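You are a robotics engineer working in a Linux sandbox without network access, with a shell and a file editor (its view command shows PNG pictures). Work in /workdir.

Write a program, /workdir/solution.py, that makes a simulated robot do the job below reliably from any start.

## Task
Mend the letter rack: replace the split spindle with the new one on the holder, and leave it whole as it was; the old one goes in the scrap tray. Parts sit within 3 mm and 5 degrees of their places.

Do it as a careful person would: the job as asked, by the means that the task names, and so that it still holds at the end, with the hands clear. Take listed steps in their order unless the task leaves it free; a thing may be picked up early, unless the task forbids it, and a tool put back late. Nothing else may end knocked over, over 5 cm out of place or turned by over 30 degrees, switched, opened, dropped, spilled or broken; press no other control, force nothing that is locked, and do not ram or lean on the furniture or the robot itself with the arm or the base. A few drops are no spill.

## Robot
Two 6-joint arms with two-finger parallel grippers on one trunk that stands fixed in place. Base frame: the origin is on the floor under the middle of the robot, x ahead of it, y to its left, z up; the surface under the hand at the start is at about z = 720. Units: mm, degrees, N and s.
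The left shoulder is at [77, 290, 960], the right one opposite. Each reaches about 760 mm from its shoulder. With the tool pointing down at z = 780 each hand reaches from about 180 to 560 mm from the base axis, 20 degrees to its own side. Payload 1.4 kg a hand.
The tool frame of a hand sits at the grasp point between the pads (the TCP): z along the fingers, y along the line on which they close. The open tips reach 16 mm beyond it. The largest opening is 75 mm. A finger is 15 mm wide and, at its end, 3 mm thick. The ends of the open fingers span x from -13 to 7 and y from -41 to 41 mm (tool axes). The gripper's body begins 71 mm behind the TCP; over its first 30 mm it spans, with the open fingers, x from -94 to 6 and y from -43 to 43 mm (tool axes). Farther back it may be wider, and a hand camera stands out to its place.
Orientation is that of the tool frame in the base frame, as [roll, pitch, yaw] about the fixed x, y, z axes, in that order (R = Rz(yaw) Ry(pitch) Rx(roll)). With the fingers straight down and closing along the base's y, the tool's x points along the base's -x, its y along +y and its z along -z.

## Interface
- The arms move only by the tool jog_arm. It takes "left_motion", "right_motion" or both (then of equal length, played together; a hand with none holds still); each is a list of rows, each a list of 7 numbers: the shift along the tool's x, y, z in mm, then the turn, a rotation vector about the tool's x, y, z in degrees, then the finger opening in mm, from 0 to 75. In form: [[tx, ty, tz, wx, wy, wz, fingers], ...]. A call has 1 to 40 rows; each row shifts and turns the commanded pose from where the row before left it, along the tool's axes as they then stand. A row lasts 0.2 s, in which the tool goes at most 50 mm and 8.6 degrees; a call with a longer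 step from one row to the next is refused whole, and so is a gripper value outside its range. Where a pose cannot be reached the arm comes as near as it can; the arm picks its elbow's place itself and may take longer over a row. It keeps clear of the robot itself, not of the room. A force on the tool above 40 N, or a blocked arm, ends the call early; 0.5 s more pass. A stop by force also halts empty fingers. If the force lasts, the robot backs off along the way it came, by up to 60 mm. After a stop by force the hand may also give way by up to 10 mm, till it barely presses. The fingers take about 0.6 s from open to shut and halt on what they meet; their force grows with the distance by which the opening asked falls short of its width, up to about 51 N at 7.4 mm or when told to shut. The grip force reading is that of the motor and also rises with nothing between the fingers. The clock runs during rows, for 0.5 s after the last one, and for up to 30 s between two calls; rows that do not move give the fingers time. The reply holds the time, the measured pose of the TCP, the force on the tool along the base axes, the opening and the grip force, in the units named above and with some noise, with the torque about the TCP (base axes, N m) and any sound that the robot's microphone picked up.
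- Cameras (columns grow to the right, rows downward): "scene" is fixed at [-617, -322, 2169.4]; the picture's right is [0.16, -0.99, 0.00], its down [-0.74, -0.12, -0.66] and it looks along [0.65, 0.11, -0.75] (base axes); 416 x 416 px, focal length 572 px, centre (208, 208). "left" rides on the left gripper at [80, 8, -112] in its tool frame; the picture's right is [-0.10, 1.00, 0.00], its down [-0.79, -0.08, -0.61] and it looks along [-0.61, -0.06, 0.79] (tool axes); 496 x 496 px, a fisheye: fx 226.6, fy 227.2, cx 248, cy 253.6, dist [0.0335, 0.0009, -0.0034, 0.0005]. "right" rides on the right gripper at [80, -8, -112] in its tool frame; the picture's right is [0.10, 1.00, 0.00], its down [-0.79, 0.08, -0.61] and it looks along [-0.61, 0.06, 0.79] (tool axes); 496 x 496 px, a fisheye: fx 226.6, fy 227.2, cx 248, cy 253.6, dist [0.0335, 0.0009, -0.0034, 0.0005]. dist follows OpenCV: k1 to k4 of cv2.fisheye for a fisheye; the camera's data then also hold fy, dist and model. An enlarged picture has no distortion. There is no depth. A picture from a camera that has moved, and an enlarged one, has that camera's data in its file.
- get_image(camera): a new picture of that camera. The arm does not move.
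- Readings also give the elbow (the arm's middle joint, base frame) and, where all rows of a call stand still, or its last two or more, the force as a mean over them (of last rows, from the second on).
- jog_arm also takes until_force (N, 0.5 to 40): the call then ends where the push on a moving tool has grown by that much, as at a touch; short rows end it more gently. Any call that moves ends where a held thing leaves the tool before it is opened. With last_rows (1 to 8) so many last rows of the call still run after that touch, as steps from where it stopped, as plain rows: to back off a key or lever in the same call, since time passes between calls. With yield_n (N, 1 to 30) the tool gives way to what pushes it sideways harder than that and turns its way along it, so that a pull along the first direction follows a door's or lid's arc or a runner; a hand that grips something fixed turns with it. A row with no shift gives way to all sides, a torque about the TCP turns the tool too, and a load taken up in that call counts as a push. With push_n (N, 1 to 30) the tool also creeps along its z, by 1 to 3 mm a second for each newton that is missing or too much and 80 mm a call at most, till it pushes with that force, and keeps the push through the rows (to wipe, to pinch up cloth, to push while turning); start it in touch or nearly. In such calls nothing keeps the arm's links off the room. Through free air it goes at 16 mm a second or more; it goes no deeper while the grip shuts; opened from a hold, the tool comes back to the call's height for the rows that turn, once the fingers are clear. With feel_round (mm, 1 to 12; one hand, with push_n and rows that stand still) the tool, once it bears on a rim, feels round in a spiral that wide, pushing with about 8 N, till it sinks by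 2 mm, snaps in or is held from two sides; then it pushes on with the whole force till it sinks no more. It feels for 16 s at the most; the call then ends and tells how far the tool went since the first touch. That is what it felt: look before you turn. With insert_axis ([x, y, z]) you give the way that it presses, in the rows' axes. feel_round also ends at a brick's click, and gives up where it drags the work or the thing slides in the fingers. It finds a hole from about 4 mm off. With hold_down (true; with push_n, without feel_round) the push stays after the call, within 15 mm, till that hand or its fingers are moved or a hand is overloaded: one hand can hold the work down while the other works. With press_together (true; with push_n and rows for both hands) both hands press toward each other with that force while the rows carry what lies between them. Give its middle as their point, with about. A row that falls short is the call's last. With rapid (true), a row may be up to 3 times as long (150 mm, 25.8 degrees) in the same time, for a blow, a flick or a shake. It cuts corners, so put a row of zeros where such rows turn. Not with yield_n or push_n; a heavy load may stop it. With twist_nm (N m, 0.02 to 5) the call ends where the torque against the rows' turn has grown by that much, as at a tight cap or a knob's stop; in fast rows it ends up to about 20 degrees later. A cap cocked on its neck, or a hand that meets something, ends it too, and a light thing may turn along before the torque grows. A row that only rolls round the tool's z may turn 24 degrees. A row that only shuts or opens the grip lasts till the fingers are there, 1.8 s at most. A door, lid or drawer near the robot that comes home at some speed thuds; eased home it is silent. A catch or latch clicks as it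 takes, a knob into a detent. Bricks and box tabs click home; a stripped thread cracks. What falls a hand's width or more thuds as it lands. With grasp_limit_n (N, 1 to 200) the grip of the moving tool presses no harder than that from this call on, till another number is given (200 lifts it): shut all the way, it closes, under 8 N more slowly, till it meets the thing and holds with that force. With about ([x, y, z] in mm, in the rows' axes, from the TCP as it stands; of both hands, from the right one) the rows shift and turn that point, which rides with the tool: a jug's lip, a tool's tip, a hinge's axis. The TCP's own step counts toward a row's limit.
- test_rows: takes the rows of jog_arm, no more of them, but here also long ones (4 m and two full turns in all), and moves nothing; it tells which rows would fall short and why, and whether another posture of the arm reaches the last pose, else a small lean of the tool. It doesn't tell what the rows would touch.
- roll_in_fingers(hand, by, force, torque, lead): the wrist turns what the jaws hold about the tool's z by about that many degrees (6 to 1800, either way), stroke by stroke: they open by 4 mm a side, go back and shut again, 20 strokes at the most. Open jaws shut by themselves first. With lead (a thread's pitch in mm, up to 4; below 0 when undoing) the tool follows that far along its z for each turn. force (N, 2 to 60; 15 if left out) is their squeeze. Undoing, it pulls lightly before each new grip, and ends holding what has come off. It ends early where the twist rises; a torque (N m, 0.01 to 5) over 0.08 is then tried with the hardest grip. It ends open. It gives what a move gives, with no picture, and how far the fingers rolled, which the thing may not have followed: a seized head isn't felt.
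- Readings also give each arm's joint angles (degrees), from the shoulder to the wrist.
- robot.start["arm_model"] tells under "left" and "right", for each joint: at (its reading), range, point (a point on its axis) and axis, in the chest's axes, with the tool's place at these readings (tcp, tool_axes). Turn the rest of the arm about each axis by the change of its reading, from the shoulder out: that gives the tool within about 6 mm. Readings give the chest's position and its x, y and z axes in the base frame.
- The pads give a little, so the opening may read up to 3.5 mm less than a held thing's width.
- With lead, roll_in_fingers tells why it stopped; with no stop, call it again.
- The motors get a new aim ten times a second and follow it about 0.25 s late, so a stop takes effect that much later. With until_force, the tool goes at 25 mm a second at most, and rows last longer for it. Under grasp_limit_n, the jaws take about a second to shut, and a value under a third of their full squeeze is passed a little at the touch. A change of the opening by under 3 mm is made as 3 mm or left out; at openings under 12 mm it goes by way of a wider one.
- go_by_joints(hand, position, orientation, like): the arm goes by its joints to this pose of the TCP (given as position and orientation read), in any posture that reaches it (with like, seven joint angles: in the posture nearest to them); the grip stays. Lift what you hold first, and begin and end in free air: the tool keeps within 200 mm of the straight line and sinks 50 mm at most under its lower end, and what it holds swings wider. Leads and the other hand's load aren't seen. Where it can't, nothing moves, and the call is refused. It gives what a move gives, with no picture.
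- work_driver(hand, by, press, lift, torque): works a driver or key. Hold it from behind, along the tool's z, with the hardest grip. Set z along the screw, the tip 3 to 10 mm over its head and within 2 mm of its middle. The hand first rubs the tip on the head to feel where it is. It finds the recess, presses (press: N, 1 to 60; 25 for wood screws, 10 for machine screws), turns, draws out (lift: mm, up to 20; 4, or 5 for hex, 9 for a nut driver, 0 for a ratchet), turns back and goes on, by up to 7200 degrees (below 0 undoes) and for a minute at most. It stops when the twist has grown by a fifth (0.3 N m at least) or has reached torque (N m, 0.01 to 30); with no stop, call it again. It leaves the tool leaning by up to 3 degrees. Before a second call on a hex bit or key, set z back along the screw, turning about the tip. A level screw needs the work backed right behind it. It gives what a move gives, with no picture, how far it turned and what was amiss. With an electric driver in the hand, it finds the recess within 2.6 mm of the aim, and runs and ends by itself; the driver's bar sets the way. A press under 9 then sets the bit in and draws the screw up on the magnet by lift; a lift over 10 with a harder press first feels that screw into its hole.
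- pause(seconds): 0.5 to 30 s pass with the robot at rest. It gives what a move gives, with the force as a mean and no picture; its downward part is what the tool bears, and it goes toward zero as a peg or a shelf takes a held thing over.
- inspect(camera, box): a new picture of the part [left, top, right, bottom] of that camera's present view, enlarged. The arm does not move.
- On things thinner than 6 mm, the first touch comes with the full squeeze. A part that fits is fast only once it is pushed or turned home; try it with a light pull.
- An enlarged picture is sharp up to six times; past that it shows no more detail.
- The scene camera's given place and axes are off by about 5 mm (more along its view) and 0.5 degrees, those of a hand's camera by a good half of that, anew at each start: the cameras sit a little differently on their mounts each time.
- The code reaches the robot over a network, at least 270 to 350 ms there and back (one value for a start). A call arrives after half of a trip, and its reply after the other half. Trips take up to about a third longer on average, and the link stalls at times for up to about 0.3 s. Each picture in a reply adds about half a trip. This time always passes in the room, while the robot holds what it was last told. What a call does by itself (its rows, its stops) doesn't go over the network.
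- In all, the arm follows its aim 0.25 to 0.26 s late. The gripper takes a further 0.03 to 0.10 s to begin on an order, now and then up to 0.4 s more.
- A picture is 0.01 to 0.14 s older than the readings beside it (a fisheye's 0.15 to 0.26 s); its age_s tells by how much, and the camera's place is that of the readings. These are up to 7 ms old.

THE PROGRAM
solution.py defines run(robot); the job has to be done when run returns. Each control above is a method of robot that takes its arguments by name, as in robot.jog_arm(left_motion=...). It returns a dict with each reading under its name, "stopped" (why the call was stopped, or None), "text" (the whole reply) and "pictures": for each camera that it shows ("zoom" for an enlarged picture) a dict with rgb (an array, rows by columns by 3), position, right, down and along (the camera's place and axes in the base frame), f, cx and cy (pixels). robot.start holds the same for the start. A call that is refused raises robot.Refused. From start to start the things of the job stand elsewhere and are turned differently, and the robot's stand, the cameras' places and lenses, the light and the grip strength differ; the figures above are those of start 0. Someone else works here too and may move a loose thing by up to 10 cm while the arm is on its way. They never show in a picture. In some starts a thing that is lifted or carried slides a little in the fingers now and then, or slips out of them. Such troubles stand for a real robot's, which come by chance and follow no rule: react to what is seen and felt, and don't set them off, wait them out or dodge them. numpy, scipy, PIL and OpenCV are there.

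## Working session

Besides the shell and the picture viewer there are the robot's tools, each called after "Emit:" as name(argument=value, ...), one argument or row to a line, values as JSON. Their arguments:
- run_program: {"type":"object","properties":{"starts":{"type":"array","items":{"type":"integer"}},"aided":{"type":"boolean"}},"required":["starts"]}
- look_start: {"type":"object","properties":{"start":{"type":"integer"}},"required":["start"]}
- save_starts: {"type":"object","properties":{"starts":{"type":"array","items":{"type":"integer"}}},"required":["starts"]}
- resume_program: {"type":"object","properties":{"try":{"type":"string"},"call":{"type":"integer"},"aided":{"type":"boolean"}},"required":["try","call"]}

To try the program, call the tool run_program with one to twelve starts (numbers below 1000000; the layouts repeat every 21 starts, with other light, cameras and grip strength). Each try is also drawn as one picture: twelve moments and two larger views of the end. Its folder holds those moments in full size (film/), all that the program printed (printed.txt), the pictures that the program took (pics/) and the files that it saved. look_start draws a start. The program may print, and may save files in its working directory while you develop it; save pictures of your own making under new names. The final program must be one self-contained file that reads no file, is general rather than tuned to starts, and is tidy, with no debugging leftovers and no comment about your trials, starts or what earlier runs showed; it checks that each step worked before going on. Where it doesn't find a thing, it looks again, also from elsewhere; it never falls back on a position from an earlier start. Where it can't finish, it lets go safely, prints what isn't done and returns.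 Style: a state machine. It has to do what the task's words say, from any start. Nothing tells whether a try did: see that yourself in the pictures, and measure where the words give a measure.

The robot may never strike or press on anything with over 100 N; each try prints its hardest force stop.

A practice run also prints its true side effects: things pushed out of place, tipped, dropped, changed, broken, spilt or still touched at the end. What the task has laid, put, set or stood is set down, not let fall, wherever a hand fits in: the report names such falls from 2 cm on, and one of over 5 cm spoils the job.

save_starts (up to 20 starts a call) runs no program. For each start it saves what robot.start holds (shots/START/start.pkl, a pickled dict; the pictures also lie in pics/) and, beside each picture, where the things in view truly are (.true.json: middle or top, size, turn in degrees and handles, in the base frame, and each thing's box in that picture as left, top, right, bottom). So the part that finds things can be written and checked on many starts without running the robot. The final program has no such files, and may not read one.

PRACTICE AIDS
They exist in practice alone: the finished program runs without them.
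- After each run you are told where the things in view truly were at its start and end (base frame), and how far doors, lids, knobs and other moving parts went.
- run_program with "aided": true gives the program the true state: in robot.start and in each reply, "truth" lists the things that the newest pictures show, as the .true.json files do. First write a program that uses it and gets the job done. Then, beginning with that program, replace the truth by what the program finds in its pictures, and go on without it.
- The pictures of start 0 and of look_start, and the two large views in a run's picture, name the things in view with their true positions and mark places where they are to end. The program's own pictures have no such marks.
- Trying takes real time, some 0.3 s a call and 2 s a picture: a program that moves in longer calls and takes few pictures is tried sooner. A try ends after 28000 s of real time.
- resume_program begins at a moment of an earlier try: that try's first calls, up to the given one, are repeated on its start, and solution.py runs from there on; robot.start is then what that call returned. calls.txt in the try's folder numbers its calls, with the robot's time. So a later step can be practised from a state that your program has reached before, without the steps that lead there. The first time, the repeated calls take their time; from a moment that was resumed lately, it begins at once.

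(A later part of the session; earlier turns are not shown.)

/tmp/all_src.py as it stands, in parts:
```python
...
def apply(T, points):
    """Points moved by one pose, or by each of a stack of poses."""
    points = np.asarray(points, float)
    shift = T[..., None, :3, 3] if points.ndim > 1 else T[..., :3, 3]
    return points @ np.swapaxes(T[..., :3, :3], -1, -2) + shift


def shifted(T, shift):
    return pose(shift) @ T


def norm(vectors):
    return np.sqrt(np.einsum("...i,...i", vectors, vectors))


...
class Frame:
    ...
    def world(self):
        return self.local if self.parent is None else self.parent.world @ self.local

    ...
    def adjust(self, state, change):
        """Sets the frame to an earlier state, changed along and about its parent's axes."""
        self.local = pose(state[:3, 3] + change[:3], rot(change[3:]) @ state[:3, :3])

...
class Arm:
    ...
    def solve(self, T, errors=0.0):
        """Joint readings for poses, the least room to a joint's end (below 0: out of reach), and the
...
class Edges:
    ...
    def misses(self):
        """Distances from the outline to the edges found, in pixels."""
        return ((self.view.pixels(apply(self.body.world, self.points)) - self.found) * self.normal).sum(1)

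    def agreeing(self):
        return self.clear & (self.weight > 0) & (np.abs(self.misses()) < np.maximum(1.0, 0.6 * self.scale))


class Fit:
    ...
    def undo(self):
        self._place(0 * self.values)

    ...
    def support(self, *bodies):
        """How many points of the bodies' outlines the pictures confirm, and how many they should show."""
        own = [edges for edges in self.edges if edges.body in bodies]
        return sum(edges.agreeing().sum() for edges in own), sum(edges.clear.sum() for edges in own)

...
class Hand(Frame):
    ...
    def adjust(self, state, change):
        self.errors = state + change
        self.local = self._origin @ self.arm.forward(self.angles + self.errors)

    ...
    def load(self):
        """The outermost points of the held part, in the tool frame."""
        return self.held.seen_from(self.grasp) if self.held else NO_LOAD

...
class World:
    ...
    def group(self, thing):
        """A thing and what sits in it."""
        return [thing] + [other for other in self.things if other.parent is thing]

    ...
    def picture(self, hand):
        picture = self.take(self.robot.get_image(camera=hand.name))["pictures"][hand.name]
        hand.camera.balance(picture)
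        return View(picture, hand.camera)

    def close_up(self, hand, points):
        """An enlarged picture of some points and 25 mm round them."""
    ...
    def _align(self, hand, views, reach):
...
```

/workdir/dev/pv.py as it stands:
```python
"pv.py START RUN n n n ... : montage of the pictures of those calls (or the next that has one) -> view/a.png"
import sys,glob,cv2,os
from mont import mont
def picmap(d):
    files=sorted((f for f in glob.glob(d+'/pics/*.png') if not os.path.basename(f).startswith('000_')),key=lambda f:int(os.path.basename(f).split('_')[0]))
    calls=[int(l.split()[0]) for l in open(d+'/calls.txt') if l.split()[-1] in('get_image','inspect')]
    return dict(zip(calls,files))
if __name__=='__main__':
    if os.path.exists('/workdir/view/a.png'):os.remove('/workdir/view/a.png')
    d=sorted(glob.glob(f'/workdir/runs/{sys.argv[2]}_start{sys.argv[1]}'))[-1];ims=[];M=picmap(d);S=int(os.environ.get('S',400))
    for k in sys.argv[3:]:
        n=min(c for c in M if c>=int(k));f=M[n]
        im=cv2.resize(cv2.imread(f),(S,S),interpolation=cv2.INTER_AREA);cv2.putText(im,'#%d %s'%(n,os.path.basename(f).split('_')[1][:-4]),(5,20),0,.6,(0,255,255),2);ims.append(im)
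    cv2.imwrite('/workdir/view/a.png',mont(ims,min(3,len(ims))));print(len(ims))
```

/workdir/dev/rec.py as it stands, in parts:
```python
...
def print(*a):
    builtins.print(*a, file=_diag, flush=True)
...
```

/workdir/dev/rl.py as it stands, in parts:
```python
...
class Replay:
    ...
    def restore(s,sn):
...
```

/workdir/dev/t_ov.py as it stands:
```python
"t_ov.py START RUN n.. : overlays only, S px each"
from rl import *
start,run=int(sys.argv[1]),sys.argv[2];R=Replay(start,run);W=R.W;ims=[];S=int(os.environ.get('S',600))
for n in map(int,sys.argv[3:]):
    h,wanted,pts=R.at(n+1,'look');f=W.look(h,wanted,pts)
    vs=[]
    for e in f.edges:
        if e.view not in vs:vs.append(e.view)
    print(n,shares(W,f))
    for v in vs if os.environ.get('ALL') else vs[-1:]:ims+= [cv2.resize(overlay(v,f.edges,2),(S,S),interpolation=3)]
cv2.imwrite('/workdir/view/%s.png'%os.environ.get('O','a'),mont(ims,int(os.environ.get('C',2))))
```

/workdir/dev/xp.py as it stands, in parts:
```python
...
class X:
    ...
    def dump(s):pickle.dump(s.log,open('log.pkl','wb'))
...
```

View /workdir/view/a.png

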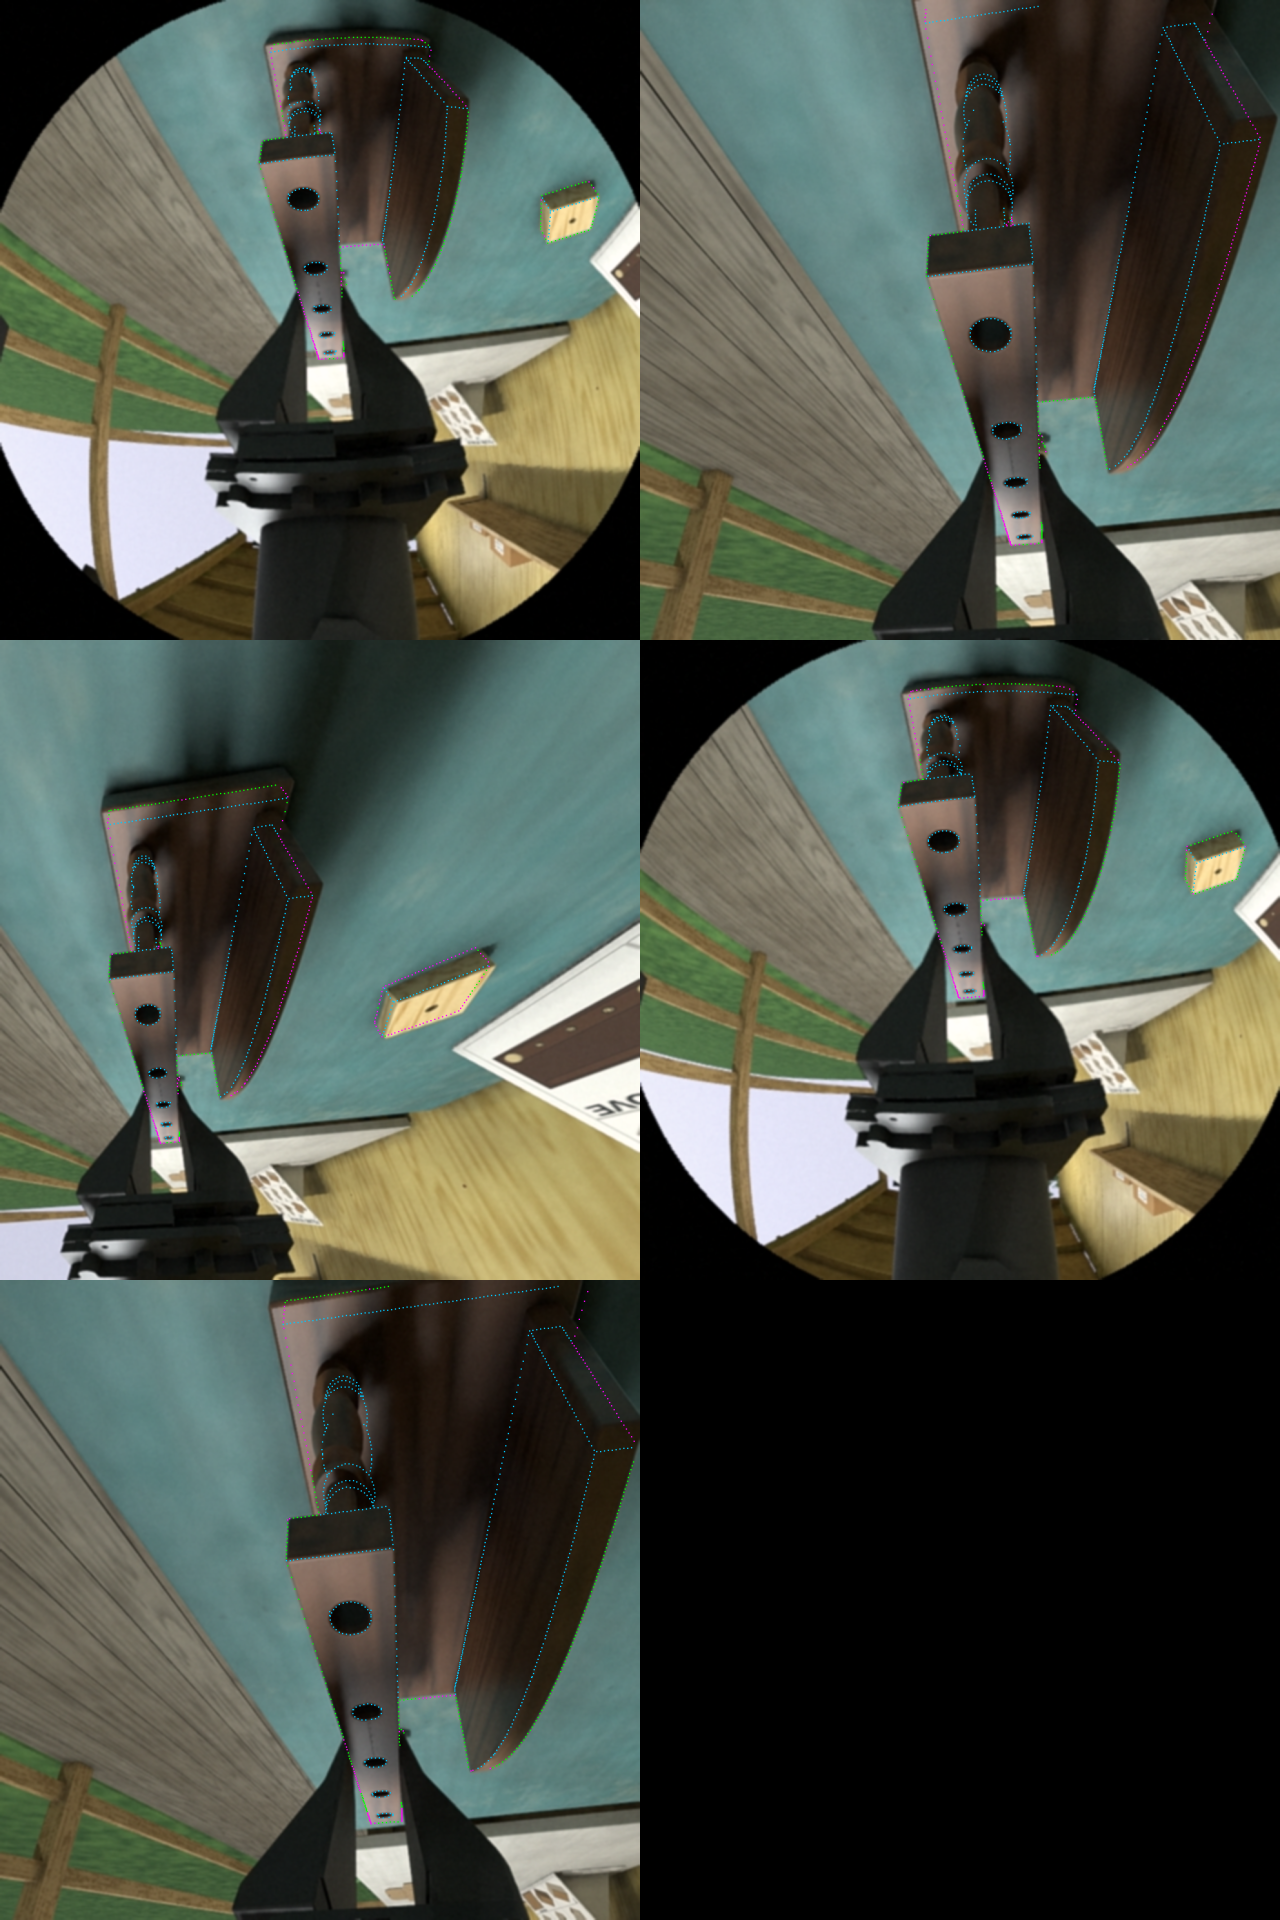

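```bash
cd /workdir/dev; cat > t_ms.py <<'EOF'
"multi-start on the looks before insertions; errors of the held part relative to the rack"
from rl import *
NAME={'finial':'ball finial','rail':'top rail','new spindle':'spindle','spindle':'spindle','split spindle':'split spindle'}
part=int(sys.argv[1]);res=[]
tries=[(r,s) for r,ss in (('030',[67,68,74,76,*range(82,90)]),('028',range(58,70)),('027',range(46,58))) for s in ss][part::2]
for run,st in tries:
    R=Replay(st,run);W=R.W;count={}
    for sn in [x for x in R.snaps if x['kind']=='look']:
        try:h,wanted,pts=R.restore(sn)
        except Exception:continue
        if not(h.held and W.rack in wanted and h.held in wanted and pts is not None):continue
        count[h.held]=count.get(h.held,0)+1
        if count[h.held]>3:continue
        views=[W.picture(h),W.close_up(h,pts)];tr=R.L[R.wide[h.name]-1][2]['truth']
        rk=[x for x in tr if x['name']=='letter rack'];c=[np.array(x['centre']) for x in tr if x['name']==NAME[h.held.name]]
        if not rk or not c:continue
        first=None;row=[]
        for reach,sh in [(8,(0,0,0)),(4,(0,0,0)),(16,(0,0,0))]+[(4,W.rack.world[:3,:3]@s) for s in ((5,0,0),(-5,0,0),(0,5,0),(0,-5,0),(0,0,5),(0,0,-5))]:
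            if first:first.undo()
            h.adjust(h.errors,np.diff(h.arm.solve(np.array([h.world,shifted(h.world,sh)]))[0],axis=0)[0])
            f=W._align(h,views,reach);first=first or f
            e=min((h.held.middle-x for x in c),key=norm)-(apply(W.rack.world,[0,28.25,52])-rk[0]['centre'])
            ok=lambda E:(E.weight>0)&(np.abs(E.misses())<np.maximum(1.0,0.6*E.scale))
            row.append(dict(e=e@W.rack.world[:3,:3],all=f.support(*W.things),rack=f.support(*W.group(W.rack)),w=sum((E.weight*ok(E)).sum() for E in f.edges),n=sum(ok(E).sum() for E in f.edges),
               wr=sum((E.weight*ok(E)).sum() for E in f.edges if E.body.root is W.rack),nr=sum(ok(E).sum() for E in f.edges if E.body.root is W.rack),prior=norm(f.values)))
        res.append((run,st,sn['n'],h.held.name,row))
    pickle.dump(res,open('/tmp/ms%d.pkl'%part,'wb'))
EOF
(timeout 1500 python3 t_ms.py 0 > /tmp/ms0.txt 2>&1 &  timeout 1500 python3 t_ms.py 1 > /tmp/ms1.txt 2>&1; wait); cat /tmp/ms0.txt /tmp/ms1.txt | tail
```

```text
Still running in the background as job /tmp/bash_jobs.1000/3c6e19dfd04a (pid 11547).
```

```bash
cd /workdir/dev; cat > t_ms2.py <<'EOF'
import pickle,numpy as np
np.set_printoptions(precision=1,suppress=True,linewidth=200)
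res=pickle.load(open('/tmp/ms0.pkl','rb'))+pickle.load(open('/tmp/ms1.pkl','rb'));print(len(res),len({r[:2] for r in res}))
crit={'first':lambda r:0,'all':lambda r:r['all'][0],'allshare':lambda r:r['all'][0]/r['all'][1],'w':lambda r:r['w'],'n':lambda r:r['n'],'wr':lambda r:r['wr'],'nr':lambda r:r['nr']}
for k,c in crit.items():
  for name,idx in (('3',[0,1,2]),('7',range(7)),('9',range(9)),('xy',[0,3,4,5,6])):
    e=np.array([np.linalg.norm(max([r[4][i] for i in idx],key=c)['e'][:2]) for r in res]);print('%-8s %2s mean %.2f  >2: %d  >2.5: %d >3: %d >4: %d'%(k,name,e.mean(),(e>2).sum(),(e>2.5).sum(),(e>3).sum(),(e>4).sum()))
    if k=='first':break
for r in res:
    e=[np.linalg.norm(x['e'][:2]) for x in r[4]]
    if e[0]>2.5:print(r[:4],np.array(e),np.array([x['w'] for x in r[4]]).round(),'%.2f'%(r[4][0]['rack'][0]/r[4][0]['rack'][1]))
EOF
python3 t_ms2.py; cat /tmp/bash_jobs.1000/3c6e19dfd04a/rc
```

```text
148 34
first     3 mean 1.42  >2: 16  >2.5: 8 >3: 3 >4: 3
all       3 mean 1.42  >2: 16  >2.5: 8 >3: 3 >4: 3
all       7 mean 1.41  >2: 16  >2.5: 10 >3: 6 >4: 3
all       9 mean 1.40  >2: 15  >2.5: 10 >3: 5 >4: 3
all      xy mean 1.41  >2: 16  >2.5: 10 >3: 6 >4: 3
allshare  3 mean 1.42  >2: 16  >2.5: 8 >3: 3 >4: 3
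allshare  7 mean 1.39  >2: 16  >2.5: 8 >3: 5 >4: 2
allshare  9 mean 1.38  >2: 15  >2.5: 8 >3: 4 >4: 2
allshare xy mean 1.39  >2: 16  >2.5: 8 >3: 5 >4: 2
w         3 mean 1.42  >2: 16  >2.5: 8 >3: 3 >4: 3
w         7 mean 1.36  >2: 14  >2.5: 7 >3: 3 >4: 1
w         9 mean 1.36  >2: 14  >2.5: 7 >3: 3 >4: 1
w        xy mean 1.35  >2: 14  >2.5: 7 >3: 3 >4: 1
n         3 mean 1.42  >2: 16  >2.5: 8 >3: 3 >4: 3
n         7 mean 1.37  >2: 18  >2.5: 8 >3: 2 >4: 1
n         9 mean 1.36  >2: 17  >2.5: 7 >3: 2 >4: 1
n        xy mean 1.37  >2: 18  >2.5: 9 >3: 2 >4: 1
wr        3 mean 1.42  >2: 16  >2.5: 8 >3: 3 >4: 3
wr        7 mean 1.34  >2: 15  >2.5: 7 >3: 3 >4: 1
wr        9 mean 1.35  >2: 14  >2.5: 6 >3: 3 >4: 1
wr       xy mean 1.33  >2: 15  >2.5: 7 >3: 3 >4: 1
nr        3 mean 1.42  >2: 16  >2.5: 8 >3: 3 >4: 3
nr        7 mean 1.38  >2: 18  >2.5: 6 >3: 3 >4: 1
nr        9 mean 1.35  >2: 17  >2.5: 6 >3: 2 >4: 1
nr       xy mean 1.37  >2: 18  >2.5: 6 >3: 3 >4: 1
('030', 67, 353, 'rail') [35.4 35.4 35.4 37.  31.9 36.2 35.5 33.4 35.1] [346. 345. 346. 340. 350. 207. 348. 341. 348.] 0.58
('030', 82, 574, 'finial') [2.8 2.8 2.8 3.  2.4 2.5 2.8 2.8 2.8] [411. 411. 411. 411. 403. 391. 410. 411. 405.] 0.96
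('030', 82, 603, 'finial') [2.7 2.7 2.7 2.8 2.2 2.3 2.6 2.6 2.7] [418. 417. 418. 417. 412. 391. 426. 418. 416.] 0.97
('030', 88, 394, 'rail') [5.9 5.9 5.9 0.9 6.7 5.9 5.8 5.5 5.8] [365. 364. 364. 406. 382. 356. 369. 356. 369.] 0.67
('030', 88, 421, 'rail') [5.8 5.8 5.8 0.9 6.9 5.9 5.7 5.5 6. ] [357. 356. 355. 403. 372. 356. 358. 357. 365.] 0.56
('028', 66, 396, 'finial') [2.8 2.8 2.8 4.3 2.9 3.  2.3 2.8 2.7] [436. 436. 437. 353. 436. 424. 441. 431. 433.] 0.88
('028', 68, 480, 'finial') [2.6 2.6 2.6 3.1 2.4 2.4 2.4 2.4 2.8] [450. 451. 449. 415. 441. 438. 446. 444. 443.] 0.61
('028', 65, 344, 'rail') [2.9 2.8 2.9 3.8 2.  2.7 2.9 2.3 2.5] [569. 567. 567. 566. 563. 558. 574. 558. 565.] 0.90cat: /tmp/bash_jobs.1000/3c6e19dfd04a/rc: No such file or directory
```

```bash
cd /workdir/dev; sleep 45; cat >> t_ms2.py <<'EOF'
print()
for thr in (0.7,0.75,0.8,1.1):
  for m in (1,1.02,1.04,1.06):
    e=[];n=0
    for r in res:
        x=r[4];b=x[0]
        if x[0]['rack'][0]/(x[0]['rack'][1]+4)<thr:
            n+=1;c=max(x[1:7],key=lambda y:y['w'])
            if c['w']>m*b['w']:b=c
        e.append(np.linalg.norm(b['e'][:2]))
    e=np.array(e);print(thr,m,n,'mean %.2f  >2: %d  >2.5: %d >3: %d >4: %d'%(np.median(e),(e>2).sum(),(e>2.5).sum(),(e>3).sum(),(e>4).sum()))
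EOF
python3 t_ms2.py | tail -16; cat /tmp/bash_jobs.1000/3c6e19dfd04a/rc
cat > t_ends.py <<'EOF'
"the rail's ends in all looks that show the rail"
from rl import *
part=int(sys.argv[1]);res=[]
tries=[(r,s) for r,ss in (('030',[67,68,74,76,*range(82,90)]),('029',range(70,82)),('028',range(58,70))) for s in ss][part::2]
for run,st in tries:
    R=Replay(st,run);W=R.W;state=None;cnt=0
    for i,sn in enumerate(R.snaps[:-1]):
        if sn['kind'].isupper():state=sn['kind'];cnt=0
        if sn['kind']!='look':continue
        try:h,wanted,pts=R.restore(sn)
        except Exception:continue
        if not(W.rail in wanted or h.held is W.rail or state=='CHECK' and wanted):continue
        cnt+=1
        if cnt>7:continue
        views=[W.picture(h)]+([] if pts is None else [W.close_up(h,pts)]);tr=[x for x in R.L[R.wide[h.name]-1][2]['truth'] if x['name']=='top rail']
        f=W._align(h,views,8);E=[e for e in f.edges if e.body is W.rail]
        if not tr or not E:continue
        err=(W.rail.middle-tr[0]['centre'])@W.rail.world[:3,:3]
        ends=[(sum((e.agreeing()&(s*e.points[:,0]>88.8)).sum() for e in E),sum((e.clear&(s*e.points[:,0]>88.8)).sum() for e in E)) for s in (1,-1)]
        res.append((run,st,sn['n'],state,'held' if h.held is W.rail else 'seat' if W.rail.parent else 'loose',pts is not None,err,f.support(W.rail),ends))
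    pickle.dump(res,open('/tmp/ends%d.pkl'%part,'wb'))
EOF
(timeout 500 python3 t_ends.py 0 > /tmp/e0.txt 2>&1 &  timeout 500 python3 t_ends.py 1 > /tmp/e1.txt 2>&1; wait); cat /tmp/e0.txt /tmp/e1.txt | tail
```

```text
0.7 1 17 mean 0.96  >2: 16  >2.5: 6 >3: 1 >4: 1
0.7 1.02 17 mean 0.97  >2: 14  >2.5: 6 >3: 1 >4: 1
0.7 1.04 17 mean 0.97  >2: 14  >2.5: 6 >3: 1 >4: 1
0.7 1.06 17 mean 0.97  >2: 14  >2.5: 6 >3: 1 >4: 1
0.75 1 27 mean 0.95  >2: 16  >2.5: 6 >3: 1 >4: 1
0.75 1.02 27 mean 0.97  >2: 14  >2.5: 6 >3: 1 >4: 1
0.75 1.04 27 mean 0.97  >2: 14  >2.5: 6 >3: 1 >4: 1
0.75 1.06 27 mean 0.97  >2: 14  >2.5: 6 >3: 1 >4: 1
0.8 1 39 mean 0.96  >2: 15  >2.5: 6 >3: 1 >4: 1
0.8 1.02 39 mean 0.98  >2: 13  >2.5: 6 >3: 1 >4: 1
0.8 1.04 39 mean 0.97  >2: 14  >2.5: 6 >3: 1 >4: 1
0.8 1.06 39 mean 0.97  >2: 14  >2.5: 6 >3: 1 >4: 1
1.1 1 156 mean 1.03  >2: 14  >2.5: 7 >3: 3 >4: 1
1.1 1.02 156 mean 0.99  >2: 13  >2.5: 6 >3: 1 >4: 1
1.1 1.04 156 mean 0.97  >2: 14  >2.5: 6 >3: 1 >4: 1
1.1 1.06 156 mean 0.97  >2: 14  >2.5: 6 >3: 1 >4: 1
0
```

```bash
cd /workdir/dev; cat > t_ends2.py <<'EOF'
import pickle,numpy as np
np.set_printoptions(precision=2,suppress=True,linewidth=200)
res=pickle.load(open('/tmp/ends0.pkl','rb'))+pickle.load(open('/tmp/ends1.pkl','rb'));print(len(res),len({r[:2] for r in res}))
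for kind in('seat','loose','held'):
  for z in(False,True):
    rs=[r for r in res if r[4]==kind and r[5]==z and np.linalg.norm(r[6])<12]
    c=np.array([np.sum(r[8],0) for r in rs]);s=np.array([r[7] for r in rs])
    sh=s[:,0]/(s[:,1]+4);es=(c[:,0]+4)/(c[:,1]+4)
    print(kind,z,len(rs),'share pct',np.percentile(sh,[0,5,25,50]),'ends shown',np.percentile(c[:,1],[0,5,50,95]),'end share',np.percentile(es,[0,2,5,10,25,50]))
print('good but ends bad')
for r in res:
    c=np.sum(r[8],0)
    if np.linalg.norm(r[6])<12 and (c[0]+4)/(c[1]+4)<.4:print(r[:6],r[6].round(),tuple(map(int,r[7])),np.array(r[8]).ravel())
print('wrong')
for r in res:
    if np.linalg.norm(r[6])>=12:print(r[:6],r[6].round(),tuple(map(int,r[7])),np.array(r[8]).ravel())
EOF
python3 t_ends2.py
```

```text
444 35
seat False 37 share pct [0.86 0.87 0.9  0.91] ends shown [ 3.  3.  6. 17.] end share [0.67 0.69 0.7  0.76 0.89 0.95]
seat True 71 share pct [0.77 0.89 0.94 0.96] ends shown [ 2.   3.5 14.  40. ] end share [0.33 0.46 0.51 0.62 0.85 0.94]
loose False 39 share pct [0.09 0.87 0.91 0.94] ends shown [ 5.  5. 12. 16.] end share [0.2  0.47 0.58 0.7  0.93 0.94]
loose True 67 share pct [0.82 0.9  0.96 0.97] ends shown [ 9.  18.3 29.  57.7] end share [0.29 0.4  0.44 0.5  0.66 0.92]
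held False 68 share pct [0.51 0.6  0.8  0.88] ends shown [ 5.  7. 14. 31.] end share [0.36 0.38 0.46 0.64 0.85 1.  ]
held True 139 share pct [0.54 0.66 0.85 0.91] ends shown [ 0.  14.9 38.  78.1] end share [0.19 0.2  0.41 0.63 0.82 0.95]
good but ends bad
('030', 82, 362, 'FIT_RAIL', 'held', True) [-2. -4. -0.] (118, 180) [ 0 16  0  0]
('029', 70, 325, 'FIT_RAIL', 'loose', False) [ 3.  7. -0.] (11, 112) [ 0  6  0 10]
('028', 58, 337, 'FIT_RAIL', 'loose', True) [ -0. -12.  -0.] (512, 531) [ 0  0  0 10]
('028', 68, 413, 'FIT_RAIL', 'held', True) [ 8. -1. -0.] (137, 180) [ 0  0  0 15]
('030', 68, 199, 'LIFT_RAIL', 'held', True) [ 8. -2.  0.] (116, 165) [ 0  0  0 16]
('030', 68, 368, 'FIT_RAIL', 'held', False) [ 9. -2.  1.] (62, 77) [0 0 0 7]
('030', 68, 370, 'FIT_RAIL', 'held', True) [ 9. -2. -0.] (141, 177) [ 0  0  0 16]
('030', 76, 165, 'LIFT_RAIL', 'seat', True) [ 0.  0. -0.] (318, 344) [0 4 0 4]
('030', 89, 196, 'LIFT_RAIL', 'held', True) [ 8. -2. -0.] (126, 162) [ 0  0  0 16]
('030', 89, 376, 'FIT_RAIL', 'held', False) [ 9. -2.  1.] (56, 78) [0 0 0 7]
('030', 89, 378, 'FIT_RAIL', 'held', True) [ 9. -2. -0.] (142, 183) [ 0  0  0 17]
wrong
('030', 67, 187, 'PARK', 'held', False) [-12.   1.   3.] (99, 115) [ 5  6 30 33]
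('030', 67, 189, 'PARK', 'held', True) [-13.   2.   2.] (237, 277) [15 15 67 80]
('030', 67, 216, 'PARK', 'loose', True) [-13.   0.  -0.] (259, 301) [12 12 14 53]
('030', 67, 336, 'FIT_RAIL', 'loose', True) [ 38. -18.  -0.] (52, 657) [ 0  6  1 25]
('030', 67, 347, 'FIT_RAIL', 'held', True) [38.  1.  2.] (137, 270) [ 0 15 23 83]
('030', 67, 351, 'FIT_RAIL', 'held', False) [29. -1.  3.] (53, 101) [ 0  7  1 17]
('030', 67, 353, 'FIT_RAIL', 'held', True) [31.  1.  1.] (84, 187) [ 0 13  2 30]
('030', 67, 378, 'FIT_RAIL', 'seat', True) [30.  0. -0.] (113, 180) [ 0  4  2 12]
('029', 70, 192, 'LIFT_RAIL', 'held', True) [ 6. 10.  1.] (128, 226) [ 2 14 27 28]
('029', 70, 198, 'PARK', 'held', True) [ 6. 10. -0.] (193, 298) [ 3 14 72 75]
('029', 70, 327, 'FIT_RAIL', 'loose', True) [ 6. 10. -0.] (433, 613) [ 4  6 11 23]
('029', 70, 349, 'FIT_RAIL', 'held', True) [ 6. 11.  0.] (187, 306) [ 2 15 77 77]
('029', 71, 327, 'FIT_RAIL', 'loose', True) [ 9. 55. -0.] (0, 546) [ 0 12  0  7]
('029', 77, 337, 'FIT_RAIL', 'loose', True) [69. -4. -0.] (332, 536) [ 0  6  0 12]
('029', 77, 345, 'FIT_RAIL', 'loose', False) [43.  4. -0.] (70, 108) [0 5 0 7]
('029', 77, 347, 'FIT_RAIL', 'loose', True) [43.  4. -0.] (485, 541) [ 0  7  0 12]
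('029', 77, 362, 'FIT_RAIL', 'held', True) [44.  4. -1.] (257, 352) [ 0  0  0 37]
('029', 79, 207, 'LIFT_RAIL', 'seat', False) [ -6. -12.  -0.] (83, 84) [1 1 4 5]
('029', 79, 209, 'LIFT_RAIL', 'seat', True) [ -7. -11.  -0.] (319, 320) [11 11  3  4]
('029', 79, 227, 'LIFT_RAIL', 'held', True) [ -7. -11.   0.] (261, 275) [31 37  0  0]
('029', 79, 231, 'PARK', 'held', False) [ -6. -11.   0.] (130, 136) [14 14  0  0]
('029', 79, 260, 'PARK', 'loose', True) [ -6. -11.  -0.] (376, 386) [22 28 15 15]
('028', 59, 348, 'FIT_RAIL', 'loose', True) [ 53. -31.  -0.] (0, 535) [ 0  7  0 11]
```

```bash
cd /workdir/dev; ALL=1 S=560 python3 t_ov.py 68 030 201 372
```

```text
201 rac 372/431 hol 96/109 tra 150/212 new 64/68 rai 115/165 fin 56/63 fin 47/50
372 rac 323/418 hol 99/116 tra 175/209 rai 141/177 fin 54/62 fin 48/52 spl 31/40
```

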